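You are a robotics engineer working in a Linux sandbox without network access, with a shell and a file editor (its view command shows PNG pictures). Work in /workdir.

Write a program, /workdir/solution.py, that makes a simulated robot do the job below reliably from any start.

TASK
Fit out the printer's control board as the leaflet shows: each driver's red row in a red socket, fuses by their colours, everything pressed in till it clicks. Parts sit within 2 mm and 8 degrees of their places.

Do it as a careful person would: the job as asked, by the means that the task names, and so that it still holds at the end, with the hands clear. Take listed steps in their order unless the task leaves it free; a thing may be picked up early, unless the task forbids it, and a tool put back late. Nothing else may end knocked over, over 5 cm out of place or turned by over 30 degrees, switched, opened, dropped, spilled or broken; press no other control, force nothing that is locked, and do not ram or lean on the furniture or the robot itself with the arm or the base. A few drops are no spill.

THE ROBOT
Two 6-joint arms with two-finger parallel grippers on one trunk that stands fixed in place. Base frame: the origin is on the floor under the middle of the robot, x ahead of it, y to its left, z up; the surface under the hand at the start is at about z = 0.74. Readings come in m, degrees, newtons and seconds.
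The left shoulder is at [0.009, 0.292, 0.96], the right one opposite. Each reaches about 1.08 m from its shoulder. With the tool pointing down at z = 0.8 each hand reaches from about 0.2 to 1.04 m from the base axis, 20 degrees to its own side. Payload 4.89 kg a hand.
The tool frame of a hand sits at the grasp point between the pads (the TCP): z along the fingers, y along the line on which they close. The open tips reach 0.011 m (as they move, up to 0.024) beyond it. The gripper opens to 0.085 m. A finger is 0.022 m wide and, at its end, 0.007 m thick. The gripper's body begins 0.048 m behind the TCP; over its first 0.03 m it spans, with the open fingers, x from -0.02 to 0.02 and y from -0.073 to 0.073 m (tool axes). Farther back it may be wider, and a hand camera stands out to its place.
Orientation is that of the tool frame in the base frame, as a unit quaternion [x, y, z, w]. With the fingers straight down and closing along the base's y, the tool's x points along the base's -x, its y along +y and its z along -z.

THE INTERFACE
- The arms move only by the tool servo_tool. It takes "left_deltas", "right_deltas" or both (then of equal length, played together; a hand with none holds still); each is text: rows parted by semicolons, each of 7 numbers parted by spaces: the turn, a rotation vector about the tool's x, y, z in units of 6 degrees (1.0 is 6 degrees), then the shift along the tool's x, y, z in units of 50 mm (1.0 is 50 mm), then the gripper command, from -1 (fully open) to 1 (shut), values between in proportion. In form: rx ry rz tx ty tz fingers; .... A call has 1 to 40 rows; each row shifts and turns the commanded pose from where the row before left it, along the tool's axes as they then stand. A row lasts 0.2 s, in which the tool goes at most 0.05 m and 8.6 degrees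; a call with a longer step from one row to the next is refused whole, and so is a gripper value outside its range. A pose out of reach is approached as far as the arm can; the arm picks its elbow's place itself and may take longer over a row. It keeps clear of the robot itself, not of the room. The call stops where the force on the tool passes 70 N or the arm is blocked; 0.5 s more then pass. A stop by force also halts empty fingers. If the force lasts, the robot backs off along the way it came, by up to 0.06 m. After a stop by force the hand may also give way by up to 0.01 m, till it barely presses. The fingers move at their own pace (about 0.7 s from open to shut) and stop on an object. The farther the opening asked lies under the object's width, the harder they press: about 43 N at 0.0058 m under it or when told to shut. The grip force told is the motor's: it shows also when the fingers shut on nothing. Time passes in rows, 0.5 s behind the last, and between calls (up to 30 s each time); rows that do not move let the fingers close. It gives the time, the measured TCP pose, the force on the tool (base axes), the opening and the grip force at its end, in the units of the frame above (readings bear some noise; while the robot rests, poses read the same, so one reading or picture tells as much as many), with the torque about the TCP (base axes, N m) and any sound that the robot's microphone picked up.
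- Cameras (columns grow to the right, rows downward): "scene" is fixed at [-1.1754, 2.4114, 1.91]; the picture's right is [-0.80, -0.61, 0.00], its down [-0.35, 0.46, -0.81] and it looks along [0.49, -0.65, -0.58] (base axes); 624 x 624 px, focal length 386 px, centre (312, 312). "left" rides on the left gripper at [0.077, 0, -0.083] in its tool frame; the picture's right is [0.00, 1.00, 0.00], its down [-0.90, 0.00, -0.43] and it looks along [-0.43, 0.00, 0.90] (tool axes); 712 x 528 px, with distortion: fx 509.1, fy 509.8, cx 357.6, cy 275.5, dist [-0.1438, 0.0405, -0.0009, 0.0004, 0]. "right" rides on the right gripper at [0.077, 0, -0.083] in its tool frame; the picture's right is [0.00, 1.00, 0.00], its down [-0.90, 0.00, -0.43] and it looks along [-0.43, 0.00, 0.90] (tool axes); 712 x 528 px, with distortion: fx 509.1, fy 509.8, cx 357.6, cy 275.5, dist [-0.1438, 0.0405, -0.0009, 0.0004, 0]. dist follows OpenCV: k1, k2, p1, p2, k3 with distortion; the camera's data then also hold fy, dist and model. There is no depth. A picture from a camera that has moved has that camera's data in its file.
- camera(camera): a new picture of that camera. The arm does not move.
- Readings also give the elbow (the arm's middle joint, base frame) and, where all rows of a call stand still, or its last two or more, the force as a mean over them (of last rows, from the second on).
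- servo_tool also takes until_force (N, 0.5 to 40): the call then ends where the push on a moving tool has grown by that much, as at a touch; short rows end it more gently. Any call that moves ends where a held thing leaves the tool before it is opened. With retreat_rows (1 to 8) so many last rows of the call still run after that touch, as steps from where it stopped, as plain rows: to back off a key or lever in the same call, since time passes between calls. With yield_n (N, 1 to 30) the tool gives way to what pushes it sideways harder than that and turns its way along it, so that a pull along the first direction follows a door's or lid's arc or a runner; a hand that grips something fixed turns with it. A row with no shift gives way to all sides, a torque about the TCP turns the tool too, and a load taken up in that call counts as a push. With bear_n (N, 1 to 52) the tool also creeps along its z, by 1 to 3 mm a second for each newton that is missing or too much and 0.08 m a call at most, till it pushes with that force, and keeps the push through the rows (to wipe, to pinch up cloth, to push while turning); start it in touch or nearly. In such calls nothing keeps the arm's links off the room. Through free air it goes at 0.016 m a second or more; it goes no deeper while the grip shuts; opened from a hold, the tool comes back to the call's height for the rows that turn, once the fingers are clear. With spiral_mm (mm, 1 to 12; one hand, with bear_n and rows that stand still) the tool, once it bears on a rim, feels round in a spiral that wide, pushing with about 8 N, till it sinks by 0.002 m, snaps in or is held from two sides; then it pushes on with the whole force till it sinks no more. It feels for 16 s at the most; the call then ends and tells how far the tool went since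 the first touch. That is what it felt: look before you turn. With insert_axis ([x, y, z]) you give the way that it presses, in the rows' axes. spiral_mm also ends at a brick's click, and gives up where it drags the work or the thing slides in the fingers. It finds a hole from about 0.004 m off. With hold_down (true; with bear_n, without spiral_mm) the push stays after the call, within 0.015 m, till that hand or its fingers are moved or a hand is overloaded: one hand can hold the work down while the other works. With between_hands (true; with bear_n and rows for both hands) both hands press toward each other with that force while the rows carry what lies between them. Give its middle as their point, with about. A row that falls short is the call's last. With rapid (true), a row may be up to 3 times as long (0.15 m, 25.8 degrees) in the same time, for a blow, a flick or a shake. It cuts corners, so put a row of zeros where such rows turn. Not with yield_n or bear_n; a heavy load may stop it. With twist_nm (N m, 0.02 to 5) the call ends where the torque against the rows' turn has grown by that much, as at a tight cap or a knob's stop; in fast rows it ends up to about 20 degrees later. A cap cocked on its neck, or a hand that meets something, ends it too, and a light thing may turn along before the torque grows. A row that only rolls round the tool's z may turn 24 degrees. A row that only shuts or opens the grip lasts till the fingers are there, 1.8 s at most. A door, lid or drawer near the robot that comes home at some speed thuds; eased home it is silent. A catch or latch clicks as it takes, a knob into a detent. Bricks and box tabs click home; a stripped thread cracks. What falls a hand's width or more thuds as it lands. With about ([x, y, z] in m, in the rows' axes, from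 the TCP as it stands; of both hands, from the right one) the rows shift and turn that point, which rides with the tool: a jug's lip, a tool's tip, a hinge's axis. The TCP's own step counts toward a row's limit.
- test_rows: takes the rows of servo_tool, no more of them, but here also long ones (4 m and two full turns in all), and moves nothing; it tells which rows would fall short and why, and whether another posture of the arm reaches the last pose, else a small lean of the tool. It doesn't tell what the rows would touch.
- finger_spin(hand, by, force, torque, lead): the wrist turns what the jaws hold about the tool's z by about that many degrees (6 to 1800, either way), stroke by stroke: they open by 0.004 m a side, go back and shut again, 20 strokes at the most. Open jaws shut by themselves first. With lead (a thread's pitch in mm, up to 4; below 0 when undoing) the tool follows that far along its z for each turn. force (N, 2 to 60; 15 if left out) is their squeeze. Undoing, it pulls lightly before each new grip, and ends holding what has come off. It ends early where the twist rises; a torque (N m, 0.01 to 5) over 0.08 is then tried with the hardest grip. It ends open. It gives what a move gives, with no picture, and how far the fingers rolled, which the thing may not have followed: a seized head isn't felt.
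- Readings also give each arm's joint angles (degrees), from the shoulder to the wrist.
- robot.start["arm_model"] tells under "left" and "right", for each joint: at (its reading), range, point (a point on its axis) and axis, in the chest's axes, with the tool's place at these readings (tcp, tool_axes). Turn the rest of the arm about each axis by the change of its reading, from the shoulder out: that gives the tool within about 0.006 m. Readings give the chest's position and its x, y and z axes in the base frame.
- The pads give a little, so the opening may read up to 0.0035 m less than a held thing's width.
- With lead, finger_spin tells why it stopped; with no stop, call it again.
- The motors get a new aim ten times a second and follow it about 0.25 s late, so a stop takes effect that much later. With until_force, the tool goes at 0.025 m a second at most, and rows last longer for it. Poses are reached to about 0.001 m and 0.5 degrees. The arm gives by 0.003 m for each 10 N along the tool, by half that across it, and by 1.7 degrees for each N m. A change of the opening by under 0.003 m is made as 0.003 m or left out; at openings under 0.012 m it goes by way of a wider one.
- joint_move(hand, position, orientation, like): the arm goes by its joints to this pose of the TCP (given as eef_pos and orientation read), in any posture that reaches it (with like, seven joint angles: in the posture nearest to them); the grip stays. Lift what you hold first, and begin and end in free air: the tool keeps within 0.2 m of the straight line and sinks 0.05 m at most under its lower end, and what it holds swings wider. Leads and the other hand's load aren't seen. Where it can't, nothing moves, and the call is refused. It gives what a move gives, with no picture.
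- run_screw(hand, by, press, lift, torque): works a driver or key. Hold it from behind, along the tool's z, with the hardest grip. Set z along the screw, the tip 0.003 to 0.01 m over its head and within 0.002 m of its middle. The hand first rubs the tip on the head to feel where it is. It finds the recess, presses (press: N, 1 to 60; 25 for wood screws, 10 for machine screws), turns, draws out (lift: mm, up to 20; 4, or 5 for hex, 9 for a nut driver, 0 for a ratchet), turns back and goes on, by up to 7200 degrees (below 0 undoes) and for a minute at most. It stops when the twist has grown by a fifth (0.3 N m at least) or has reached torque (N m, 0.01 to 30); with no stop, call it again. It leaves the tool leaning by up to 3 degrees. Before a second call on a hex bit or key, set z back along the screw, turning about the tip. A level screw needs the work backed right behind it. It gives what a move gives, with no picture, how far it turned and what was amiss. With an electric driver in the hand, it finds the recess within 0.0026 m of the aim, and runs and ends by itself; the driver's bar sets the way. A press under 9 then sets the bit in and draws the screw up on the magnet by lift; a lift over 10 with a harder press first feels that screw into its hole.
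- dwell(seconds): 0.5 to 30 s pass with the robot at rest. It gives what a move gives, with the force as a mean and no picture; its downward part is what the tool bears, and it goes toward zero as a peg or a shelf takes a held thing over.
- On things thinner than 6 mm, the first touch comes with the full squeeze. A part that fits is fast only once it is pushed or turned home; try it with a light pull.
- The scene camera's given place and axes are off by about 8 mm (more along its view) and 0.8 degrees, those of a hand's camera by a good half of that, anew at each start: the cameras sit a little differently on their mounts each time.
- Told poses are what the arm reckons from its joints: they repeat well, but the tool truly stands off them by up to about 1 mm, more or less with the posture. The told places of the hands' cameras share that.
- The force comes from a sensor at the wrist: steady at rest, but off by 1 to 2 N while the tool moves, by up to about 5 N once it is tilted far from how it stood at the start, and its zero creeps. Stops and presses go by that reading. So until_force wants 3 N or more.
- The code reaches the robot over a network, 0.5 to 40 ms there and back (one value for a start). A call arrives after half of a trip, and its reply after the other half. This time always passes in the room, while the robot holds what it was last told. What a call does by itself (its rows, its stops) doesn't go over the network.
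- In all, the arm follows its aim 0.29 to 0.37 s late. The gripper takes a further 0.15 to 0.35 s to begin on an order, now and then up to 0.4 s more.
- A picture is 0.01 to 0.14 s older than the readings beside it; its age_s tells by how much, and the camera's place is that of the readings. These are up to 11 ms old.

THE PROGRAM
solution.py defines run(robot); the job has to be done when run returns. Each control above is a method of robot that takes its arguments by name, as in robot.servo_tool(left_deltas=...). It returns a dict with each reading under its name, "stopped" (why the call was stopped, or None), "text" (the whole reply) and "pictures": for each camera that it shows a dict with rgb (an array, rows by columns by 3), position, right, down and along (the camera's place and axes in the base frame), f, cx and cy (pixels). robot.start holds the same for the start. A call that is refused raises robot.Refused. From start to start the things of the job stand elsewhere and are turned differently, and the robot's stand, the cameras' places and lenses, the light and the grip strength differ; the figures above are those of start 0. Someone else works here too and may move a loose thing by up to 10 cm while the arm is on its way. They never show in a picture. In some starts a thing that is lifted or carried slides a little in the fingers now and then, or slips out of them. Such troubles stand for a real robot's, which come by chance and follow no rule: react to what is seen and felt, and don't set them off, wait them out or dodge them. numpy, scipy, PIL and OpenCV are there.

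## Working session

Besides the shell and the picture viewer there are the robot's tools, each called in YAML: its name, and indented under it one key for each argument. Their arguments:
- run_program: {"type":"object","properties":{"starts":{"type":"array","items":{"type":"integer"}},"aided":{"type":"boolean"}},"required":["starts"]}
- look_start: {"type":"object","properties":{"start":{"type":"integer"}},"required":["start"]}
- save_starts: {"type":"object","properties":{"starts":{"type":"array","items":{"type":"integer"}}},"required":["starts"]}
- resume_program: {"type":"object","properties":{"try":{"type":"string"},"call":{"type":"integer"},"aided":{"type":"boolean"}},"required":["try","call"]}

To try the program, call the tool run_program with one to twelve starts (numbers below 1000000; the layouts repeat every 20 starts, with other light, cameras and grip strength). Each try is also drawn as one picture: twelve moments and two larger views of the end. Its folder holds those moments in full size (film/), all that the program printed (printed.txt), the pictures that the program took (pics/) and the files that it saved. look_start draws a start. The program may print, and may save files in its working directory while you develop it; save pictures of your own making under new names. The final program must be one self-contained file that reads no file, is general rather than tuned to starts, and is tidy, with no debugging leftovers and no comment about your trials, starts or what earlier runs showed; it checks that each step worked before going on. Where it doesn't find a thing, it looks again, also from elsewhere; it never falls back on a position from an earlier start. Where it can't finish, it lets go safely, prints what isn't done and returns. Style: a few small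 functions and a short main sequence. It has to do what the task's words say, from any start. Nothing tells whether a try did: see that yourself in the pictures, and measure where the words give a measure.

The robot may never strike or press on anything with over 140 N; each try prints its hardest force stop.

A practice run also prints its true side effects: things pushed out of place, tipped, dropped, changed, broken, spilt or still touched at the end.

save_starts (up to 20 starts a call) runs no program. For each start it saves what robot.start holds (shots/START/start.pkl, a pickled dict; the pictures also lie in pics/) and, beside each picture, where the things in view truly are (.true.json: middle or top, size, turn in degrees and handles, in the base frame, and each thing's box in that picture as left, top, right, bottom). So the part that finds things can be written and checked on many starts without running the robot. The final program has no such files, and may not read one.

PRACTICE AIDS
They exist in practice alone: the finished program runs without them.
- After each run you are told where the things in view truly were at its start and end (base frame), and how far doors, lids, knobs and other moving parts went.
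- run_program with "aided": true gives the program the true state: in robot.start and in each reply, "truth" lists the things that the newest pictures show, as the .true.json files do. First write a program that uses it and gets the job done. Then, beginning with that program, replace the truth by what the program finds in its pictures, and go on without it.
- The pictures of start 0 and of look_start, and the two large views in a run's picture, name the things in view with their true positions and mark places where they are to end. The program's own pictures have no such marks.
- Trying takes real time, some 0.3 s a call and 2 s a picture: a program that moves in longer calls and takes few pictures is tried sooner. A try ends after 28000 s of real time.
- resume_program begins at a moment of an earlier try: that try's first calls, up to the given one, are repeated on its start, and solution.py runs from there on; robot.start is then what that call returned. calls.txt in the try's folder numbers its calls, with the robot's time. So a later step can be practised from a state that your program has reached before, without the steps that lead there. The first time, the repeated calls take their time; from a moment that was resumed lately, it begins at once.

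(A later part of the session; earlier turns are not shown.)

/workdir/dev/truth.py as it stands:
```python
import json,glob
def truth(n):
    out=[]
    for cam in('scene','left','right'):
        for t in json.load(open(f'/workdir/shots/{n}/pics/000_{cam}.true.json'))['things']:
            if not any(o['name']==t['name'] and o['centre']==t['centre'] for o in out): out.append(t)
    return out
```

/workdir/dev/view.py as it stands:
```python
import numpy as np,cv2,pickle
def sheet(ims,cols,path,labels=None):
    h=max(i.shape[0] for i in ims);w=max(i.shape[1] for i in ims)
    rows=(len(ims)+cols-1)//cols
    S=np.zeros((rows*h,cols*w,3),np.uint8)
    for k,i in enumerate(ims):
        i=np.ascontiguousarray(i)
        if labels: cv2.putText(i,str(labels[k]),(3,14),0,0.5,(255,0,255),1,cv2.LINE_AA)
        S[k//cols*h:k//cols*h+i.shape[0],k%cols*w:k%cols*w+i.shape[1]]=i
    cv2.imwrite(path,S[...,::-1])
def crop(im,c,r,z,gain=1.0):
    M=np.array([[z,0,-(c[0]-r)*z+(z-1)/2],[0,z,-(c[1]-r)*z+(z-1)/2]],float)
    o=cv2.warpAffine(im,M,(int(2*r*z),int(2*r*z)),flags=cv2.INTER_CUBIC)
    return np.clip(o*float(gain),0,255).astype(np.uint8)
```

```bash
cd /workdir && cut -c1-220 runs/043_start74/notes.txt | head -90; cat dev/lib.py
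```

```text
[3] board [718.47 548.82 783.35] -41.489 [    0.64 26466.27     0.39 13320.28]
[10] leaflet 4.426 [858.46 551.15] 47.375
[13] board [716.42 550.84 781.76] -41.277 [    0.6  20627.15     0.23 10154.59]
[16] board [715.34 556.71 781.53] -41.326 [    0.59 34819.34     0.35 22204.26]
[21] board [718.83 605.88 781.5 ] -32.32 [    0.41 17168.2      0.15 14769.69]
[21] board [671.43 635.8  781.98] -32.264 [    0.5  15751.84     0.15 10850.34]
[25] board [690.   618.82 782.35] -32.52 [    0.62 27965.07     0.15 14913.6 ]
[29] board [691.37 622.2  783.31] -32.713 [    0.61 30253.21     0.25 11951.66]
[32] board [695.39 621.79 781.82] -32.364 [    0.6  18817.51     0.3   5739.34]
[35] board [696.87 619.06 781.22] -32.324 [    0.65 32138.94     0.32 16411.15]
[35] fingers [ 1.43 -0.33 -0.33] 0.224
[35] fingers [-1.58 -0.33 -0.42] 0.181
[35] fingers [ 1.5  -0.31 -0.42] 0.256
[35] fingers [ 1.42 -0.36 -0.46] 0.258
[35] calibrated [694.16 618.82 786.34] -30.979 [ 0.16  0.81 -1.39] [-0.1  -0.34 -4.26] [0.6  0.47 0.58 0.48]
[53] leaflet 14.488 [906.39 594.17] 51.216
[53] part 1.474 plug [907.62 355.45 745.6 ] tilt 90.2 xz -0.00 yz 1.00 yaw 142.3 low -0.1
[53] part 1.301 plug [925.8  309.77 745.59] tilt 91.0 xz 0.01 yz 1.00 yaw -86.4 low -0.2
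[53] part 1.253 yellow fuse [751.42 312.13 742.35] tilt 87.5 xz -1.00 yz -0.00 yaw -55.0 low -0.2
[53] part 1.199 red fuse [860.32 410.08 742.36] tilt 88.2 xz -1.00 yz 0.01 yaw -98.9 low -0.2
[53] part 1.192 blue fuse [845.42 279.37 742.39] tilt 87.7 xz -1.00 yz -0.01 yaw 121.0 low -0.2
[53] part 1.189 driver [735.6  685.37 747.17] tilt 102.4 xz 0.98 yz -0.01 yaw 50.7 low -0.2
[53] part 1.159 driver [484.17 562.05 747.3 ] tilt 102.1 xz 0.98 yz -0.00 yaw -113.2 low -0.0
[53] part 1.115 driver [518.99 630.84 751.32] tilt 0.8 xz -0.01 yz 0.01 yaw -69.7 low -0.3
[53] part 1.104 fan mount [641.86 441.45 747.55] tilt 0.4 xz -0.00 yz -0.01 yaw -60.0 low -0.1
[53] part 1.053 driver [596.79 713.59 747.22] tilt 103.7 xz 0.97 yz -0.00 yaw -20.9 low -0.4
[53] part 1.008 driver [544.73 594.61 747.26] tilt 101.8 xz 0.98 yz 0.01 yaw 28.5 low -0.2
[53] part 1.003 relay [543.12 394.09 747.57] tilt 89.9 xz 0.01 yz 1.00 yaw 69.3 low -0.3
[53] hint -1.368 relay [540.92 895.88 747.75] tilt 90.0 xz 0.00 yz 1.00 yaw 45.0 low 0.0
[53] hint -1.59 fan mount [500.9  342.14 747.3 ] tilt 0.0 xz 0.00 yz 0.00 yaw 116.0 low 0.0
[53] hint -1.716 yellow fuse [537.3  581.01 742.5 ] tilt 88.0 xz -1.00 yz 0.00 yaw 120.0 low -0.0
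[53] hint -1.839 yellow fuse [1009.04  227.5   742.5 ] tilt 88.0 xz -1.00 yz 0.00 yaw -165.0 low -0.0
[53] hint -1.856 relay [471.04 873.65 751.  ] tilt 90.0 xz -1.00 yz 0.00 yaw 60.0 low 0.0
[53] rack thing [790.5 410.2 745. ] tilt 0.0 xz 0.00 yz 0.00 yaw 134.1 low -1.0 [0.29 0.09 0.08 0.11 0.1 ]
[53] == checkpoint driver
[62] refit [ 0.64 -0.39 -0.3 ] 0.419
[62] aligned 0.609
[68] raw 0.658 driver [489.09 564.99 747.94] tilt 102.1 xz 0.98 yz -0.00 yaw -112.5 low 0.6
[68] inspect 0.857 driver [490.49 568.14 748.6 ] tilt 102.1 xz 0.98 yz -0.00 yaw -112.5 low 1.3 [6.32 6.08 1.3 ]
[68] plan 11.268 20.3 24.11 78.0 driver [690.59 306.77 751.5 ] tilt 0.0 xz 0.00 yz 0.00 yaw -154.8 low 0.0
[70] lower [ 0.99  0.86 -0.52] [-0.2  0.8 -1.5] None
[72] closed 20.4 20.3 [-0.4  1.  -1.4] [ 0.99  0.96 -0.62] 43.8
[73] load [-0.1  0.2  0.2]
[77] lower [ 0.28 -0.04  2.43] [ 0.2  0.8 -1.5] stopped in row 12 (left hand): the force on the tool changed by as much as was a
[80] == checkpoint driver
[86] raw 0.616 driver [692.55 309.12 750.75] tilt 0.1 xz -0.00 yz -0.00 yaw -150.3 low -0.8
[86] inspect 0.716 driver [692.55 309.12 751.52] tilt 0.1 xz -0.00 yz -0.00 yaw -150.3 low 0.0 [1.96 2.35 0.02]
[86] plan 0.285 14.0 0.045 0.024 driver [657.06 664.35 807.46] tilt 0.1 xz -0.00 yz 0.00 yaw -30.9 low 55.9
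[88] lower [0.75 1.1  0.05] [0.  0.5 0. ] None
[90] closed 14.0 14.0 [ 0.1  0.5 -0.2] [0.75 1.1  0.15] 43.8
[91] load [-0.3 -0.6  0.7]
[95] sight held [-0.26 -0.13 -0.2 ] [ 0.14  0.06 -0.2 ] 0.56 board [0.42 0.6  0.9 ] 794.3 -0.024 0.564
[96] lower [ 1.29  1.1  -0.74] [-0.3  0.9  0.4] None
[98] sight held [-0.   -0.   -0.02] [ 0.09  0.04 -0.13] 0.586 board [0.07 0.09 0.29] 794.6 0.089 0.537
[99] steer 1.638 [-0.01 -0.24  0.03 -1.56 -0.63  0.11]
[100] steer 0.819 [ 0.09  0.56  0.03 -0.46 -0.03 -0.18]
[101] lower [1.7 0.5 7.3] [-0.5  0.6 -0.2] stopped in row 7 (left hand): the force on the tool changed by as much as was as
[101] rim [ 0.68  5.51 -1.1 ] [ 0.21 -0.53 -0.03] [-0.5  0.6 -0.2] 14.0 None [([0.66, 0.669, 0.813], -31.0, 1)]
[104] sight held [-0.05  0.05 -0.04] [ 0.09  0.01 -0.13] 0.586 board [-0.11 -0.09 -0.24] 794.3 -0.018 0.541
[105] steer 1.527 [ 0.09 -0.16 -0.12 -1.29 -0.86  0.22]
[106] steer 0.856 [-0.3   0.18  0.35 -0.38 -0.47  0.22]
[107] steer 0.901 [ 0.4   0.11 -0.12  0.02  0.63  0.22]
[108] steer 0.441 [ 0.09 -0.16 -0.12 -0.28 -0.36  0.12]
[109] lower [1.5 0.9 3.5] [0.  0.4 0.8] stopped in row 10 (left hand): the force on the tool changed by as much as was a
[109] touch [-0.01  0.38 -4.42] [-0.15  0.09  0.12] [0.  0.4 0.8] 14.0 None [([0.657, 0.665, 0.808], -31.0, 0)]
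[110] press 8 [656.9 665.7 832.9] [-1.8 -0.4  8.6] None [-1.5 -0.9] -4.62
[111] press 16 [656.8 665.6 832.8] [-3.7 -1.1 16.9] None [-1.85 -1.  ] -4.72
[112] press 24 [656.7 665.3 831.7] [-2.9  0.1 22.7] snap [-2.67 -1.07] -5.82
[114] pressed [ 0.01  0.16 -5.82] [-0.15  0.09  0.12] [-2.6 -1.3  2.9] 14.0 None [([0.657, 0.665, 0.807], -31.0, 0)]
[126] refit [-0.56  0.45 -0.54] 0.399
[126] aligned 0.51
[126] confirm 0.8 [-0.05 -0.06  0.23]
[126] == checkpoint driver
[132] raw 0.838 driver [545.24 586.82 756.6 ] tilt 102.3 xz 0.98 yz -0.00 yaw 28.6 low 9.3
[132] inspect 0.838 driver [545.24 586.82 747.34] tilt 102.3 xz 0.98 yz -0.00 yaw 28.6 low 0.0 [ 0.5  -7.78  0.08]
[132] plan 11.279 20.3 24.311 78.0 driver [690.59 306.77 751.5 ] tilt 0.0 xz 0.00 yz 0.00 yaw -154.8 low 0.0
[135] lower [ 1.53  0.87 -0.33] [0.6 0.6 0.3] None
[137] closed 20.4 20.3 [0.7 0.4 0. ] [ 1.53  0.87 -0.33] 43.7
[138] load [-0.4 -0.6 -0.1]
[141] lower [1.52 0.65 2.03] [ 0.1  1.1 -1.5] stopped in row 12 (left hand): the force on the tool changed by as much as was a
[144] == checkpoint driver
[150] raw 0.58 driver [693.07 307.58 751.34] tilt 0.1 xz -0.00 yz -0.00 yaw -153.1 low -0.2
[150] inspect 0.68 driver [693.07 307.58 751.52] tilt 0.1 xz -0.00 yz -0.00 yaw -153.1 low 0.0 [2.48 0.82 0.02]
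[150] plan 0.286 14.0 0.168 0.001 driver [680.86 651.05 807.75] tilt 0.1 xz 0.00 yz 0.00 yaw -31.0 low 56.2
[153] lower [-0.24  0.37  0.95] [-0.1  0.5  0.1] None
[155] closed 14.0 14.0 [-0.1  0.3  0.1] [-0.24  0.37  0.95] 44.0
[156] load [0.3 0.7 0.3]
[160] sight held [-0.59 -0.16 -0.42] [ 0.1  -0.02 -0.15] 0.526 board [ 0.17 -1.12  0.24] 794.0 0.085 0.647
[161] lower [-0.52  0.73 -0.51] [0.3 0.7 0.1] None
[163] sight held [ 0.   -0.   -0.01] [ 0.08 -0.02 -0.11] 0.51 board [0.23 0.18 0.01] 794.0 0.022 0.654
import glob,sys,pickle,time,json
sys.path.insert(0,'/workdir/dev')
_src=''.join(open(f).read() for f in sorted(glob.glob('/workdir/src/[0-9]*.py')))
open('/tmp/sol_cat.py','w').write(_src)
exec(compile(_src,'/tmp/sol_cat.py','exec'))
from view import sheet,crop
from truth import truth
np.set_printoptions(precision=2,suppress=True,linewidth=170)
CAM=pose([0.077,0,-0.083],axes(np.array([-0.43,0,0.9028]),Y))
def told_pose(picture): return pose(picture["position"], axes(picture["along"], np.array(picture["right"])))
def mkview(p,mount,gap=0.085,lens=CAM,tool=None):
    v=View(p,told_pose(p)@inverse(lens) if tool is None else tool,lens,mount,gap);v.raw=p['rgb'];return v
def overlay(v,things,z=2,c=None,r=None,gain=None,scene=(),fingers=False):
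    im=np.clip(v.rgb*(gain or 170),0,255).astype(np.uint8)
    if c is None: o=np.zeros(2);im=cv2.resize(im,None,fx=z,fy=z,interpolation=cv2.INTER_CUBIC if z>=1 else cv2.INTER_AREA)
    else: o=np.array(c)-r;im=crop(im,c,r,z)
    for th in list(things)+[v.fingers]*fingers:
        P=th.shape.outline[0] if th is v.fingers else find_edges(v,th,2,[s for s in scene if s is not th])[0]
        for u in (v.project(apply(th.pose,P))-o)*z+(z-1)/2:
            if 0<=u[0]<im.shape[1]-1 and 0<=u[1]<im.shape[0]-1: im[int(round(u[1])),int(round(u[0]))]=(0,255,255) if th is v.fingers else (255,0,255)
    return im
PAL=np.array([(200,200,200),(0,0,0),(255,0,0),(255,140,0),(255,255,0),(0,200,0),(0,80,255)],np.uint8)
def show(th): return f"{getattr(th.shape,'name','thing')} {th.middle*1e3} tilt {angle(th.pose[:3,2],Z):.1f} xz {th.pose[2,0]:.2f} yz {th.pose[2,1]:.2f} yaw {bearing(th.pose[:3,2 if abs(th.pose[2,2])<.7 else 0]):.1f} low {th.corners[:,2].min()*1e3-740:.1f}"
VERBOSE=[False]
def note(*a):
    if VERBOSE[0]: print(*[round(float(x), 3) if isinstance(x, (float, np.floating)) else x for x in a])
def keep(*a,**k): pass
class Run:
    def __init__(s,name):
        s.dir=glob.glob(f'/workdir/runs/{name}*')[0];s.log=pickle.load(open(s.dir+'/trace.pkl','rb'));s.calls=s.log['calls'];s.ns=[v['n'] for v in s.log['views']]
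        s.start=int(s.dir.split('start')[1].split('_')[0])
    def view(s,n,mount=None):
        v=[v for v in s.log['views'] if v['n']==n][0];f=sorted([f for f in glob.glob(s.dir+'/pics/*.png') if '/000_' not in f],key=lambda f:int(f.split('/')[-1].split('_')[0]))[s.ns.index(n)]
        p=json.load(open(f[:-3]+'json'));p['rgb']=cv2.imread(f)[...,::-1].copy()
        w=mkview(p,v['mount'] if mount is None else mount,v['gap'],v['lens'],v.get('tool'));w.n=n;return w
    def things(s,tag,before=10**9):
        n=[n for n in s.log['notes'] if n[1]==tag and n[0]<=before][-1];by={p.name:p for p in PARTS}
        return [Thing(by.get(nm) or Shape(b),T) for nm,b,T in n[2]]
```

```bash
cd /workdir && cat src/30_vision.py
```

```text
# ---------------------------------------------------------------- pictures

class View:
    """A hand camera's picture, placed by the arm's own reading. The correction of the mount is shared with the arm."""

    def __init__(self, picture, tool, lens, mount, gap):
        self.tool, self.told, self.mount = tool, tool @ lens, mount
        self.fingers = Thing(Shape(hand_at(self.tool, gap).shape.boxes[:8]), self.tool)
        self.matrix = np.array([[picture["f"], 0, picture["cx"]], [0, picture["fy"], picture["cy"]], [0, 0, 1]])
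        self.dist = np.array(picture["dist"], float)
        rgb = cv2.GaussianBlur(picture["rgb"].astype(np.float32), (0, 0), 0.7)
        self.rgb = rgb / table_colour(rgb)
        self.tint = tints(self.rgb)
        self.bare = (self.tint == 0) & (self.rgb.min(2) > 0.84 * self.rgb.max(2))
        self.changed = None

    @cached_property
    def covered(self):
        """Where the fan mount's large orange plate shows."""
        plate = cv2.morphologyEx(np.uint8(self.tint == TINTS.index("orange")), cv2.MORPH_OPEN, np.ones((15, 15)))
        return cv2.dilate(plate, np.ones((9, 9)))

    @property
    def camera(self):
        return self.told @ mount_correction(*self.mount)

    def project(self, points):
        local = apply(inverse(self.camera), points)
        a, b = np.moveaxis(np.clip(local[..., :2] / np.maximum(local[..., 2:], 1e-3), -1.5, 1.5), -1, 0)
        k1, k2, p1, p2, k3 = self.dist
        r = a * a + b * b
        scale = 1 + r * (k1 + r * (k2 + r * k3))
        bent = np.stack([a * scale + 2 * p1 * a * b + p2 * (r + 2 * a * a),
                         b * scale + 2 * p2 * a * b + p1 * (r + 2 * b * b)], -1)
        return bent * self.matrix.diagonal()[:2] + self.matrix[:2, 2]

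    def rays(self, pixels):
        flat = cv2.undistortPoints(np.reshape(pixels, (-1, 1, 2)).astype(float), self.matrix, self.dist)[:, 0]
        return unit(np.c_[flat, np.ones(len(flat))] @ self.camera[:3, :3].T)

    def on_level(self, pixels, z):
        origin, rays = self.camera[:3, 3], self.rays(pixels).reshape(*np.shape(pixels)[:-1], 3)
        return origin + rays * (z - origin[2]) / np.minimum(rays[..., 2:], -0.05)

    def range(self, points):
        return np.linalg.norm(points - self.camera[:3, 3], axis=-1)

    def across(self, point, size):
        """How many pixels a length covers at that point."""
        return size * self.matrix[0, 0] / self.range(point)

    def inside(self, pixels, margin=0):
        return ((pixels >= margin) & (pixels <= np.array(self.tint.shape[::-1]) - 1 - margin)).all(-1)

    def cast(self, scene, rays):
        """Distance, material and face axis where the rays first meet the fingers or a thing of the scene."""
        hits = np.array([thing.cast(self.camera[:3, 3], rays) for thing in (self.fingers, *scene)])
        depth, material, face = hits[hits[:, 0].argmin(0), :, np.arange(len(rays))].T
        return depth, material.astype(int), face

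    def sees(self, points, scene, margin=0):
        depth = self.cast(scene, unit(points - self.camera[:3, 3]))[0]
        return self.inside(self.project(points), margin) & (depth > self.range(points) - 0.2 * MM)


@lru_cache(16)
def mount_correction(*step):
    return nudged(np.eye(4), np.array(step), np.zeros(3))


def table_colour(rgb):
    """The commonest colour among the picture's brighter, greyish pixels."""
    pixels = rgb[::4, ::4].reshape(-1, 3) + 1
    pixels = pixels[pixels.min(1) > 0.7 * pixels.max(1)]
    pixels = pixels[pixels.mean(1) > 0.55 * np.percentile(pixels.mean(1), 85)]
    return np.median(pixels, 0)


def tints(rgb):
    """Each pixel's index into TINTS."""
    hue, saturation, value = cv2.split(cv2.cvtColor(rgb, cv2.COLOR_RGB2HSV))
    coloured = (saturation > 0.22) & (saturation * value > 0.09)
    by_hue = np.array([2, 3, 4, 5, 6, 2])[np.digitize(hue, [15, 38, 75, 180, 290])]
    return np.where(coloured, by_hue, value < 0.42).astype(np.uint8)


def sample(image, pixels, method=cv2.INTER_LINEAR):
    pixels = pixels.astype(np.float32)
    return cv2.remap(image, pixels[..., 0], pixels[..., 1], method, borderMode=cv2.BORDER_REPLICATE)


def find_edges(view, thing, reach, scene):
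    """For the thing's visible edge points: the points, picture normals, best pixels nearby, contrasts."""
    own, directions = thing.shape.outline
    keep = view.sees(apply(thing.pose, own), [thing, *scene], reach + 2)
    if not keep.any():
        return np.zeros((0, 3)), np.zeros((0, 2)), np.zeros((0, 2)), np.zeros(0)
    own, points = own[keep], apply(thing.pose, own[keep])
    pixels = view.project(points)
    along = view.project(points + 0.1 * MM * directions[keep] @ thing.pose[:3, :3].T) - pixels
    normals = unit(along[:, ::-1] * (1, -1) + 1e-9)
    (_, behind, face), (_, ahead, other_face) = (view.cast([thing, *scene], view.rays(pixels + side * normals))
                                                 for side in (-1, 1))
    keep = (behind != ahead) | ((face != other_face) & (behind > 0))
    if not isinstance(thing.shape, Part):
        keep &= sample(view.covered, pixels[None])[0] == 0
    for side in (-4, 4):
        keep &= view.cast(scene, view.rays(pixels + side * normals))[0] > view.range(points) + 2 * MM
    change = COLOURS[ahead] - COLOURS[behind]
    plain = np.linalg.norm(change, axis=1) < 0.2
    change = unit(np.where(plain[:, None], 1.0, change - 0.5 * change.mean(1, keepdims=True)))

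    offsets = np.arange(-reach - 1, reach + 1.1, 0.5)
    profiles = sample(view.rgb, pixels[:, None] + offsets[:, None] * normals[:, None])
    slopes = np.einsum("nsc,nc->ns", profiles[:, 4:] - profiles[:, :-4], change)
    offset, contrast = peaks(np.where(plain[:, None], 0.6 * np.abs(slopes), slopes), offsets[2:-2])
    return own[keep], normals[keep], (pixels + offset[:, None] * normals)[keep], contrast[keep]


def peaks(curves, offsets):
    """Place and height of each curve's best peak, preferring those near offset 0."""
    rows, last = np.arange(len(curves)), len(offsets) - 2
    best = np.clip((curves * np.exp(-0.5 * (offsets / offsets[-1]) ** 2)).argmax(1), 1, last)
    best = np.clip(best + curves[rows[:, None], best[:, None] + (-1, 0, 1)].argmax(1) - 1, 1, last)
    before, peak, after = (curves[rows, best + k] for k in (-1, 0, 1))
    between = np.clip(0.5 * (after - before) / np.maximum(2 * peak - before - after, 1e-6), -1, 1)
    return offsets[best] + between * (offsets[1] - offsets[0]), np.maximum(peak, 0) * (peak >= np.maximum(before, after))


def solve(views, edges, thing, start, freedom, tolerance, frame=np.eye(3), calibrate=None):
    """The thing, moved to lay its edge points on their pixels to within about tolerance pixels.

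    freedom is how far it is likely to be turned about the frame's x, y, z (degrees) and shifted along
    them (mm) from the start. With calibrate, a function that gives further misses, the camera's mount
    is corrected too.
    """
    mount = views[0].mount
    scales = np.r_[np.radians(freedom[:3]), np.multiply(freedom[3:], MM), np.repeat([np.radians(1), 5 * MM], 3)]
    weights = np.clip(np.concatenate([found[3] for found in edges]) / 0.25, 0, 0.5)

    def place(values):
        step = values * scales[:len(values)]
        if calibrate:
            mount[:] = step[6:]
        return nudged(start.pose, np.r_[frame @ step[:3], frame @ step[3:6]], start.middle)

    def misses(values):
        T = place(values)
        errors = np.concatenate([((view.project(apply(T, points)) - pixels) * normals).sum(1)
                                 for view, (points, normals, pixels, _) in zip(views, edges)]) / tolerance
        return np.r_[weights * np.sign(errors) * np.sqrt(np.log1p(errors ** 2)), values, calibrate() if calibrate else []]

    so_far = step_to(thing.pose, start.pose, start.middle).reshape(2, 3) @ frame
    so_far = (np.r_[so_far.ravel(), mount] / scales)[:12 if calibrate else 6]
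    found = least_squares(lambda change: misses(so_far + change), 0 * so_far, method="lm", ftol=1e-4, max_nfev=200)
    return thing.at(place(so_far + found.x))


def fit(views, start, freedom, scene=(), reaches=(8, 5, 3, 2), frame=np.eye(3)):
    """The thing, moved till its edges lie on the pictures' edges, searching ever fewer pixels away."""
    thing = start
    for reach in reaches:
        edges = [find_edges(view, thing, reach, scene) for view in views]
        thing = solve(views, edges, thing, start, freedom, reach / 4, frame)
    return thing


def edge_support(views, thing, scene=()):
    """From 0 to 1: how clearly the pictures show the thing's edges where they ought to be."""
    support = [np.zeros(10)]
    for view in views:
        points, _, pixels, contrast = find_edges(view, thing, 2, scene)
        misses = np.linalg.norm(view.project(apply(thing.pose, points)) - pixels, axis=1)
        support.append(np.clip(contrast / 0.1, 0, 1) * np.exp(-0.5 * misses ** 2))
    return np.concatenate(support).mean()


def changes(view, board, earlier, earlier_board):
    """Where a view of the board differs from an earlier one from the same side by more than a shadow would."""
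    pixels = np.stack(np.meshgrid(*map(np.arange, view.tint.shape[::-1])), -1)
    points = apply(earlier_board.pose @ inverse(board.pose), view.on_level(pixels, board.pose[2, 3] + 6 * MM))
    now, then = (np.log(cv2.blur(rgb, (3, 3)) + 0.06) for rgb in (view.rgb, sample(earlier.rgb, earlier.project(points))))
    differences = []
    for shift in product((-1, 0, 1), repeat=2):
        ratio = now - np.roll(then, shift, (0, 1))
        differences.append(np.linalg.norm(ratio - np.clip(ratio.mean(2, keepdims=True), -0.3, 0.1), axis=2))
    return np.float32(np.clip(np.min(differences, axis=0) / 0.15 - 0.5, 0, 1))


def pixel_grid(view, point, radius, cell, scene):
    """Rays through a square grid around the point, and there each material's log odds against the background."""
    steps = np.arange(-radius, radius + 1) * cell
    pixels = np.stack(np.meshgrid(steps, steps), -1) + view.project(point)
    rays = view.rays(pixels)
    depth, background, _ = (values.reshape(pixels.shape[:2]) for values in view.cast(scene, rays))
    shown = np.array([sample(view.tint, pixels + cell * np.array(spot), cv2.INTER_NEAREST)
                      for spot in product((-0.25, 0.25), repeat=2)])
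    usual = LOG_ODDS[background, shown] if view.changed is None else 1 - 4 * sample(view.changed, pixels)
    evidence = (LOG_ODDS[:, shown] - usual).mean(1)
    return rays.reshape(*depth.shape, 3), np.float32(evidence * (view.inside(pixels) & (depth > view.range(point))))


def colour_support(views, thing, scene=()):
    """How well the thing explains the colours: log odds summed over its area in square mm, mean of the views."""
    total = 0.0
    for view in views:
        cell = thing.shape.radius / 24
        rays, evidence = pixel_grid(view, thing.middle, 24, view.across(thing.middle, cell), scene)
        material = thing.cast(view.camera[:3, 3], rays.reshape(-1, 3))[1].astype(int)
        hit = np.flatnonzero(material)
        total += evidence.reshape(len(evidence), -1)[material[hit], hit].sum() * (cell / MM) ** 2
    return total / len(views)


def search(views, shape, rests, spot, step, scene=()):
    """The shape in each rest and turn about the vertical where it best fits the colours near the spot, best first.

    The spot is near the shape's middle. With one view the shape stays at the height of the rest.
    """
    size, guesses = max(16, int(shape.radius / (4 * MM))), []
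    slack = size * 2 // 3
    grids = [(view.camera[:3, 3], *pixel_grid(view, spot, size + slack, view.across(spot, shape.radius) / size, scene))
             for view in views]
    for rest, yaw in product(rests, range(0, 360, step)):
        thing, total, lines = Thing(shape, pose(rotation=turn(Z, yaw)) @ rest), 0, []
        for eye, rays, evidence in grids:
            window = rays[slack:-slack, slack:-slack]
            material = thing.on([(eye, window[size, size])]).cast(eye, window.reshape(-1, 3))[1].reshape(window.shape[:2])
            scores = sum(cv2.matchTemplate(evidence[m], np.float32(material == m), cv2.TM_CCORR)
                         for m in set(shape.material))
            _, score, _, (column, row) = cv2.minMaxLoc(scores)
            total += score
            lines.append((eye, rays[row + size, column + size]))
        guesses.append((total, thing.on(lines)))
    return [thing for _, thing in sorted(guesses, key=lambda guess: -guess[0])]


def spots(view, part, level):
    """The middles, on that level, of the patches of about the part's size that have changed, or else have its tint."""
    mask = view.tint == TINTS.index(part.tint) if view.changed is None else view.changed > 0.5
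    mask = cv2.morphologyEx(np.uint8(mask), cv2.MORPH_CLOSE, np.ones((3, 3)))
    _, _, stats, centres = cv2.connectedComponentsWithStats(cv2.morphologyEx(mask, cv2.MORPH_OPEN, np.ones((3, 3))))
    return [spot for area, spot in zip(stats[1:, 4], view.on_level(centres, level)[1:])
            if 0.22 * part.patch < area / view.across(spot, MM) ** 2 < 2.5 * part.area]


def distinct(guesses, count):
    """The first few guesses that are turned differently."""
    kept = []
    for guess in guesses:
        if len(kept) < count and all(swivel(guess.pose, other.pose) > 30 for other in kept):
            kept.append(guess)
    return kept


def find_board(view, shape):
    """The board as one picture shows it at one of its greenest places, or None."""
    green = cv2.blur(np.float32(view.tint == TINTS.index("green")), (121, 121))
    for _ in range(3):
        pixel = cv2.minMaxLoc(green)[3]
        spot = view.on_level(pixel, TABLE_Z + BOARD_HEIGHT / 2)
        guesses = distinct(search([view], shape, [pose((TABLE_Z + BOARD_HEIGHT) * Z)], spot, 4), 2)
        boards = [fit([view], guess, (0.3, 0.3, 5, 8, 8, 8), reaches=(16, 12, 8, 5, 3, 2)) for guess in guesses]
        board = max(boards, key=lambda board: edge_support([view], board))
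        note("board", board.middle * 1e3, bearing(board.pose[:3, 0]), np.array([(edge_support([view], b), colour_support([view], b)) for b in boards]).ravel())  # DBG
        if edge_support([view], board) > 0.45 and colour_support([view], board) > 3000:
            return board
        cv2.circle(green, pixel, 130, 0, cv2.FILLED)
    return None


def levelled(board):
    """The board standing squarely on the table."""
    return board.at(pose([*board.pose[:2, 3], TABLE_Z + BOARD_HEIGHT], axes(Z, board.pose[:3, 0])))


def between_fingers(view):
    """The point midway between the fingertips as the picture shows it, in the camera's frame."""
    tips, bare = Thing(Shape(view.fingers.shape.boxes[::4]), view.tool), copy(view)
    bare.fingers = tips.at(shifted(view.tool, Z))
    seen = fit([bare], tips, (0.1, 0.1, 0.5, 1.5, 2, 1.5), reaches=(14, 10, 6, 3, 2), frame=view.tool[:3, :3])
    note("fingers", (seen.middle - tips.middle) @ view.tool[:3, :3] * 1e3, edge_support([bare], seen))  # DBG
    return apply(inverse(view.camera), seen.middle)


def agree(sightings):
    """The one board that all (view, board) sightings show, once the camera's mount is corrected.

    The last round also makes the fingers appear in the middle of the hand.
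    """
    views = [view for view, _ in sightings]
    start = board = levelled(sightings[-1][1])
    edges, freedom = [find_edges(view, seen, 2, ()) for view, seen in sightings], (0.05, 0.05, 3, 5, 5, 0.01)
    for tolerance in (20, 4, 1):
        board = solve(views, edges, board, start, freedom, tolerance, calibrate=list)
    middle = np.median([between_fingers(view) for view in views], axis=0)
    board = solve(views, edges, board, start, freedom, 0.5,
                  calibrate=lambda: [apply(inverse(views[0].tool) @ views[0].camera, middle)[1] / (0.01 * MM)])
    note("calibrated", board.middle * 1e3, bearing(board.pose[:3, 0]), np.degrees(views[0].mount[:3]), views[0].mount[3:] * 1e3, np.array([edge_support([v], board) for v in views]))  # DBG
    return board
```

```bash
cd /workdir && grep -h calibrated runs/04[023]_*/notes.txt | cut -c1-150; grep -n "calibrated" -B5 runs/043_start74/notes.txt | head; sed -n 1,40p runs/043_start74/calls.txt | cut -c1-160
```

```text
[25] calibrated [ 903.88 -173.87  786.33] 96.519 [ 0.41 -0.09 -0.3 ] [ 2.55 -3.45  2.25] [0.54 0.56 0.47 0.61]
[23] calibrated [ 836.28 -155.71  786.33] -81.959 [-0.03  0.3   0.47] [ 4.71 -2.83  0.55] [0.65 0.59 0.57 0.48]
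[23] calibrated [ 844.55 -187.76  786.34] -104.737 [-0.24  0.03 -0.19] [-1.39 -6.81 -7.69] [0.61 0.59 0.39 0.53]
[23] calibrated [683.7  521.09 786.33] 96.27 [0.05 0.32 0.25] [-3.21 -2.06  2.73] [0.58 0.55 0.42 0.59]
[23] calibrated [ 832.34 -159.24  786.34] -89.879 [-0.7  -0.19 -0.34] [ 0.42 -3.01 -6.34] [0.6  0.62 0.59 0.48]
[23] calibrated [ 845.9  -159.31  786.33] -90.144 [-0.24 -0.04 -0.02] [ 5.11 -2.42  6.24] [0.6  0.59 0.56 0.53]
[23] calibrated [ 835.12 -240.17  786.34] 6.837 [ 0.12 -0.   -0.17] [1.17 0.73 0.74] [0.61 0.61 0.63 0.56]
[23] calibrated [ 843.72 -185.6   786.33] -94.384 [ 0.02 -0.23  0.7 ] [ 3.11 -2.73  1.81] [0.66 0.53 0.57 0.56]
[23] calibrated [ 866.7  -185.39  786.33] 174.878 [ 0.25 -0.26 -0.04] [-0.61 -0.06  8.5 ] [0.62 0.61 0.63 0.58]
[23] calibrated [ 837.9  -190.79  786.33] -95.932 [-0.52  0.38 -0.89] [ 0.26 -1.05  1.9 ] [0.59 0.48 0.57 0.58]
[30] calibrated [716.84 554.38 786.34] -41.268 [ 0.04 -0.02 -0.25] [-3.49 -0.73  2.23] [0.63 0.65 0.61 0.62]
[23] calibrated [ 832.9  -241.23  786.34] -110.311 [ 0.11  0.05 -0.92] [ 1.6  -4.   -6.11] [0.62 0.28 0.6  0.56]
[23] calibrated [ 805.35 -122.88  786.33] -98.079 [-0.07 -0.03  0.41] [ 0.3   0.61 -4.35] [0.58 0.58 0.49 0.52]
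[25] calibrated [ 823.18 -256.26  786.34] -85.932 [-0.46  0.15 -0.07] [4.88 0.99 4.2 ] [0.65 0.63 0.6  0.42]
[25] calibrated [ 874.6  -176.66  786.34] -94.319 [ 0.1  -0.42  0.43] [-1.62 -4.15  6.5 ] [0.67 0.7  0.41 0.6 ]
[23] calibrated [ 831.84 -260.27  786.33] -89.648 [-0.3   0.05  0.02] [-1.85  1.86 -1.88] [0.64 0.42 0.6  0.66]
[23] calibrated [ 832.3  -160.39  786.34] -90.467 [ 0.08 -0.14  0.69] [ 0.68  6.36 -7.85] [0.66 0.67 0.46 0.59]
[25] calibrated [ 849.77 -170.88  786.34] 75.455 [-0.28 -0.53  0.05] [ 0.55 -6.08 -7.02] [0.6  0.62 0.42 0.65]
[23] calibrated [717.04 554.36 786.34] -41.726 [ 0.11 -0.18  0.19] [-2.89 -0.2   2.28] [0.63 0.64 0.52 0.68]
[23] calibrated [ 829.67 -260.19  786.34] -166.71 [ 0.34  0.61 -0.55] [1.48 1.94 3.36] [0.63 0.62 0.61 0.41]
[24] calibrated [ 787.51 -265.25  786.34] -85.218 [-0.44 -0.06  0.05] [ 1.52 -1.75 -1.23] [0.58 0.54 0.53 0.67]
[25] calibrated [ 903.84 -173.84  786.34] 96.499 [0.2  0.22 0.48] [ 0.48  6.47 -0.3 ] [0.55 0.52 0.51 0.54]
[22] calibrated [ 836.12 -156.12  786.33] -81.344 [-0.02  0.16  0.06] [-2.06  1.81 -0.06] [0.59 0.44 0.59 0.59]
[23] calibrated [ 845.13 -188.47  786.34] -104.535 [-0.39  0.55 -0.26] [-0.1   1.57 -2.43] [0.63 0.61 0.5  0.52]
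[23] calibrated [684.45 520.88 786.35] 95.491 [ 0.18 -0.11  0.1 ] [1.63 2.41 4.35] [0.6  0.55 0.58 0.68]
[22] calibrated [ 845.64 -160.15  786.33] -90.004 [ 0.12 -0.02  0.92] [-2.25  3.27 -2.75] [0.62 0.42 0.5  0.59]
[25] calibrated [ 871.13 -145.62  786.34] 88.632 [-0.16 -0.08 -0.45] [-1.91  4.09 -2.42] [0.6  0.51 0.57 0.61]
[35] calibrated [694.16 618.82 786.34] -30.979 [ 0.16  0.81 -1.39] [-0.1  -0.34 -4.26] [0.6  0.47 0.58 0.48]
10-[35] board [696.87 619.06 781.22] -32.324 [    0.65 32138.94     0.32 16411.15]
11-[35] fingers [ 1.43 -0.33 -0.33] 0.224
12-[35] fingers [-1.58 -0.33 -0.42] 0.181
13-[35] fingers [ 1.5  -0.31 -0.42] 0.256
14-[35] fingers [ 1.42 -0.36 -0.46] 0.258
15:[35] calibrated [694.16 618.82 786.34] -30.979 [ 0.16  0.81 -1.39] [-0.1  -0.34 -4.26] [0.6  0.47 0.58 0.48]
1 2.0 s servo_tool
2 3.0 s dwell
3 3.1 s camera
4 10.8 s servo_tool
5 13.4 s servo_tool
6 14.4 s dwell
7 14.4 s camera
8 18.2 s servo_tool
9 19.2 s dwell
10 19.2 s camera
11 24.8 s servo_tool
12 25.9 s dwell
13 25.9 s camera
14 32.9 s servo_tool
15 33.9 s dwell
16 34.0 s camera
17 45.4 s servo_tool
18 54.0 s servo_tool
19 55.4 s servo_tool
20 56.4 s dwell
21 56.5 s camera
22 69.9 s servo_tool
23 71.7 s servo_tool
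24 72.7 s dwell
25 72.7 s camera
26 84.0 s servo_tool
27 92.6 s servo_tool
28 93.7 s dwell
29 93.7 s camera
30 99.5 s servo_tool
31 100.5 s dwell
32 100.5 s camera
33 106.4 s servo_tool
34 107.4 s dwell
35 107.4 s camera
36 115.0 s servo_tool
37 116.0 s dwell
38 116.0 s camera
39 119.6 s servo_tool
40 120.7 s dwell
```

```bash
cd /workdir && grep -v -E "steer|press |sight held|refit|aligned|hint" runs/043_start74/notes.txt | cut -c1-170 | sed -n '62,150p'; cat runs/043_start74/printed.txt | head -30
```

```text
[150] inspect 0.68 driver [693.07 307.58 751.52] tilt 0.1 xz -0.00 yz -0.00 yaw -153.1 low 0.0 [2.48 0.82 0.02]
[150] plan 0.286 14.0 0.168 0.001 driver [680.86 651.05 807.75] tilt 0.1 xz 0.00 yz 0.00 yaw -31.0 low 56.2
[153] lower [-0.24  0.37  0.95] [-0.1  0.5  0.1] None
[155] closed 14.0 14.0 [-0.1  0.3  0.1] [-0.24  0.37  0.95] 44.0
[156] load [0.3 0.7 0.3]
[161] lower [-0.52  0.73 -0.51] [0.3 0.7 0.1] None
[165] lower [-0.4 -0.1  7.8] [0.2 1.1 0.9] stopped in row 5 (left hand): the force on the tool changed by as much as was as
[165] rim [-0.23  4.55 -0.71] [-0.34 -0.16  0.14] [0.2 1.1 0.9] 14.0 None [([0.683, 0.654, 0.813], -31.0, 0)]
[175] lower [0.2 0.2 3.6] [0.1 0.7 0.6] stopped in row 9 (left hand): the force on the tool changed by as much as was as
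[175] touch [ 0.04  0.01 -4.77] [-0.19  0.22 -0.22] [0.1 0.7 0.6] 14.0 None [([0.681, 0.65, 0.808], -32.0, 0)]
[181] pressed [-0.07 -0.14 -7.17] [-0.02  0.03 -0.23] [0.  0.2 3. ] 14.0 None [([0.681, 0.65, 0.807], -32.0, 0)]
[193] confirm 0.767 [-0.14 -0.08  0.06]
[193] == checkpoint driver
[199] raw 0.74 driver [521.38 636.72 746.18] tilt 0.1 xz -0.00 yz -0.00 yaw 110.2 low -5.3
[199] inspect 0.74 driver [521.38 636.72 751.53] tilt 0.1 xz -0.00 yz -0.00 yaw 110.2 low 0.0 [2.39 5.88 0.21]
[199] plan 0.288 14.0 0.196 0.003 driver [704.55 636.51 807.73] tilt 0.1 xz 0.00 yz -0.00 yaw -30.8 low 56.2
[202] lower [ 0.49 -0.35  0.33] [0.6 0.8 0.7] None
[204] closed 14.0 14.0 [0.5 0.6 0.8] [ 0.49 -0.35  0.43] 43.5
[205] load [0.7 0.4 0.2]
[209] driver: it is the wrong way round
[212] lower [ 0.09 -0.55  3.23] [0.5 0.8 0.6] stopped in row 12 (left hand): the force on the tool changed by as much as was a
[218] board [693.89 618.38 786.  ] -30.968 [    0.62 12248.89     0.29  2134.87]
[242] leaflet 14.907 [907.72 595.31] 51.208
[242] part 1.432 plug [927.44 311.03 745.58] tilt 89.9 xz 0.01 yz 1.00 yaw -87.9 low -0.1
[242] part 1.3 plug [909.21 356.58 745.51] tilt 90.6 xz -0.00 yz 1.00 yaw 141.6 low -0.2
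[242] part 1.227 yellow fuse [753.51 312.87 742.43] tilt 88.5 xz -1.00 yz -0.00 yaw -54.9 low -0.1
[242] part 1.14 relay [545.1  395.56 747.68] tilt 90.5 xz 0.00 yz 1.00 yaw 70.2 low -0.2
[242] part 1.129 driver [519.81 630.08 751.27] tilt 2.0 xz -0.03 yz 0.02 yaw -67.8 low -0.6
[242] part 1.128 red fuse [861.8  410.96 742.41] tilt 87.9 xz -1.00 yz 0.01 yaw -100.5 low -0.2
[242] part 1.099 fan mount [639.74 447.87 748.27] tilt 0.6 xz -0.01 yz 0.01 yaw -59.9 low 0.3
[242] part 1.079 blue fuse [847.3  280.44 742.4 ] tilt 88.2 xz -1.00 yz -0.01 yaw 121.3 low -0.2
[242] part 1.044 driver [731.98 680.94 747.36] tilt 102.1 xz 0.98 yz 0.01 yaw 51.3 low -0.0
[242] part 0.93 driver [596.71 704.69 747.34] tilt 102.1 xz 0.98 yz 0.01 yaw -21.0 low -0.1
[242] rack thing [792.13 411.51 745.  ] tilt 0.0 xz -0.00 yz 0.00 yaw 134.2 low -1.0 [0.33 0.09 0.1  0.06 0.09]
[252] == checkpoint driver
[258] raw 0.782 driver [520.43 635.42 746.49] tilt 0.1 xz -0.00 yz 0.00 yaw -67.9 low -5.0
[258] inspect 0.782 driver [520.43 635.42 751.53] tilt 0.1 xz -0.00 yz 0.00 yaw -67.9 low 0.0 [0.61 5.34 0.26]
[258] plan 0.285 14.0 0.178 0.003 driver [703.54 634.67 807.73] tilt 0.1 xz 0.00 yz -0.00 yaw -31.0 low 56.2
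[260] lower [ 0.7  -0.76 -1.06] [ 0.9 -0.2  0.5] None
[262] closed 14.0 14.0 [ 1.1 -0.1  1.1] [ 0.7  -0.76 -0.86] 44.2
[263] load [ 0.5 -0.2  0.4]
[268] lower [ 0.12 -1.18 -0.71] [0.8 0.2 0.2] None
[272] lower [-0.1 -0.6  7.4] [ 0.8 -0.3  0.8] stopped in row 5 (left hand): the force on the tool changed by as much as was as
[272] rim [ 0.27  4.51 -1.06] [ 0.07 -0.1  -0.05] [ 0.8 -0.3  0.8] 14.0 None [([0.707, 0.638, 0.813], -32.0, 0)]
[277] lower [-0.5 -0.2  4. ] [1.3 1.  0.7] stopped in row 10 (left hand): the force on the tool changed by as much as was a
[277] touch [-0.34 -0.39 -4.47] [0.11 0.02 0.02] [1.3 1.  0.7] 14.0 None [([0.704, 0.634, 0.808], -32.0, 0)]
[282] pressed [-0.08 -0.1  -5.67] [-0.17 -0.29 -0.09] [-1.4  2.7  3.1] 14.0 None [([0.704, 0.635, 0.807], -32.0, 0)]
[294] confirm 0.965 [-0.09 -0.01  0.03]
[294] == checkpoint driver
[300] raw 0.799 driver [599.23 707.69 748.52] tilt 101.9 xz 0.98 yz 0.00 yaw -21.5 low 1.2
[300] inspect 0.799 driver [599.23 707.69 747.33] tilt 101.9 xz 0.98 yz 0.00 yaw -21.5 low 0.0 [ 2.52  3.   -0.01]
[300] plan 17.149 20.3 0.058 0.0 driver [685.12 317.48 747.33] tilt 102.0 xz 0.98 yz 0.00 yaw -154.8 low 0.0
[303] lower [ 0.61 -1.61  0.06] [0.6 1.2 0.5] None
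[305] closed 20.4 20.3 [0.7 0.9 0.6] [ 0.71 -1.61  0.06] 43.5
[306] load [-0.1 -0.3  0.2]
[309] lower [0.27 0.36 3.01] [1.2 0.6 0.7] stopped in row 12 (left hand): the force on the tool changed by as much as was a
[312] == checkpoint driver
[318] raw 0.676 driver [685.15 317.08 745.83] tilt 102.1 xz 0.98 yz 0.00 yaw -152.5 low -1.5
[318] inspect 0.899 driver [688.09 318.5  746.26] tilt 101.9 xz 0.98 yz 0.00 yaw -152.7 low -1.1 [ 2.97  1.02 -1.07]
[318] driver: there is no way to take hold of it
[322] board [878.51 787.16 781.1 ] -115.38 [  0.29 316.53   0.23 317.56]
[322] board [694.39 618.   785.59] -30.997 [    0.6  17017.71     0.28  6355.5 ]
[346] leaflet 14.821 [960.53 550.76] 52.597
[346] part 1.531 relay [538.49 389.99 747.53] tilt 89.7 xz -0.01 yz 1.00 yaw 70.0 low -0.4
[346] part 1.437 plug [928.23 310.96 745.64] tilt 90.3 xz 0.01 yz 1.00 yaw -88.2 low -0.1
[346] part 1.281 driver [690.32 321.5  747.15] tilt 101.8 xz 0.98 yz -0.00 yaw -152.9 low -0.2
[346] part 1.24 plug [910.03 356.67 745.54] tilt 90.3 xz -0.01 yz 1.00 yaw 141.8 low -0.2
[346] part 1.188 yellow fuse [753.79 312.8  742.4 ] tilt 88.7 xz -1.00 yz -0.00 yaw -54.9 low -0.2
[346] part 1.131 fan mount [640.63 447.21 748.21] tilt 1.1 xz -0.01 yz 0.02 yaw -59.9 low 0.0
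[346] part 1.11 red fuse [862.64 411.37 742.37] tilt 88.3 xz -1.00 yz 0.01 yaw -99.9 low -0.2
[346] part 1.104 driver [737.6  686.53 747.23] tilt 102.5 xz 0.98 yz -0.01 yaw 49.5 low -0.2
[346] part 1.048 blue fuse [847.73 280.31 742.38] tilt 88.3 xz -1.00 yz -0.01 yaw 121.1 low -0.2
[346] rack thing [792.73 410.85 745.  ] tilt 0.0 xz 0.00 yz 0.00 yaw 134.1 low -1.0 [0.3  0.1  0.14 0.08 0.11]
[356] == checkpoint driver
[362] raw 0.678 driver [684.16 316.94 748.97] tilt 102.0 xz 0.98 yz 0.00 yaw -152.9 low 1.6
[362] inspect 0.778 driver [684.16 316.94 747.33] tilt 102.0 xz 0.98 yz 0.00 yaw -152.9 low 0.0 [-6.17 -4.55  0.19]
[362] plan 11.144 20.3 77.968 24.0 driver [688.27 316.32 751.5 ] tilt 0.0 xz 0.00 yz 0.00 yaw 25.6 low 0.0
[364] lower [-0.59  0.25  0.21] [ 0.6  1.5 -2.1] None
[366] closed 20.4 20.3 [ 0.5  1.5 -1.9] [-0.59  0.25  0.21] 43.1
[367] load [ 0.  -0.5  0.8]
[370] lower [-0.13  0.2   2.53] [ 1.7 -0.1  0.4] stopped in row 12 (left hand): the force on the tool changed by as much as was a
[373] == checkpoint driver
[379] raw 0.603 driver [688.33 316.55 750.3 ] tilt 0.1 xz -0.00 yz 0.00 yaw 28.1 low -1.2
[379] inspect 0.853 driver [691.05 318.28 750.61] tilt 1.4 xz 0.00 yz 0.02 yaw 28.4 low -1.1 [ 2.78  1.96 -0.89]
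[379] plan 0.286 14.0 1.361 0.01 driver [727.67 620.34 807.41] tilt 0.1 xz 0.00 yz -0.00 yaw -31.0 low 55.9
[381] lower [-0.18  0.36 -0.93] [ 1.   0.3 -0.3] None
[383] closed 14.0 14.0 [ 1.2 -0.3  0.7] [-0.38  0.16 -0.43] 43.3
[384] load [-0.3 -0.1  0.6]
[388] has slid [2.49 0.02 0.  ] 0.351 [0.21 0.36 0.54 0.8 ]
[209] driver: it is the wrong way round
[318] driver: there is no way to take hold of it
[441] driver: there is no way to take hold of it
[488] driver: it does not come free
[531] driver: there is no way to take hold of it
[574] driver: there is no way to take hold of it
[623] driver: there is no way to take hold of it
[689] driver: there is no way to take hold of it
[766] driver: there is no way to take hold of it
[812] driver: the fingers met something above it
[860] driver: it is not in the fingers
[861] Stopped: the driver could not be fitted. Not fitted: driver, red fuse, blue fuse, yellow fuse, relay, plug, plug, fan mount.
[861] cpu 1463.993
```

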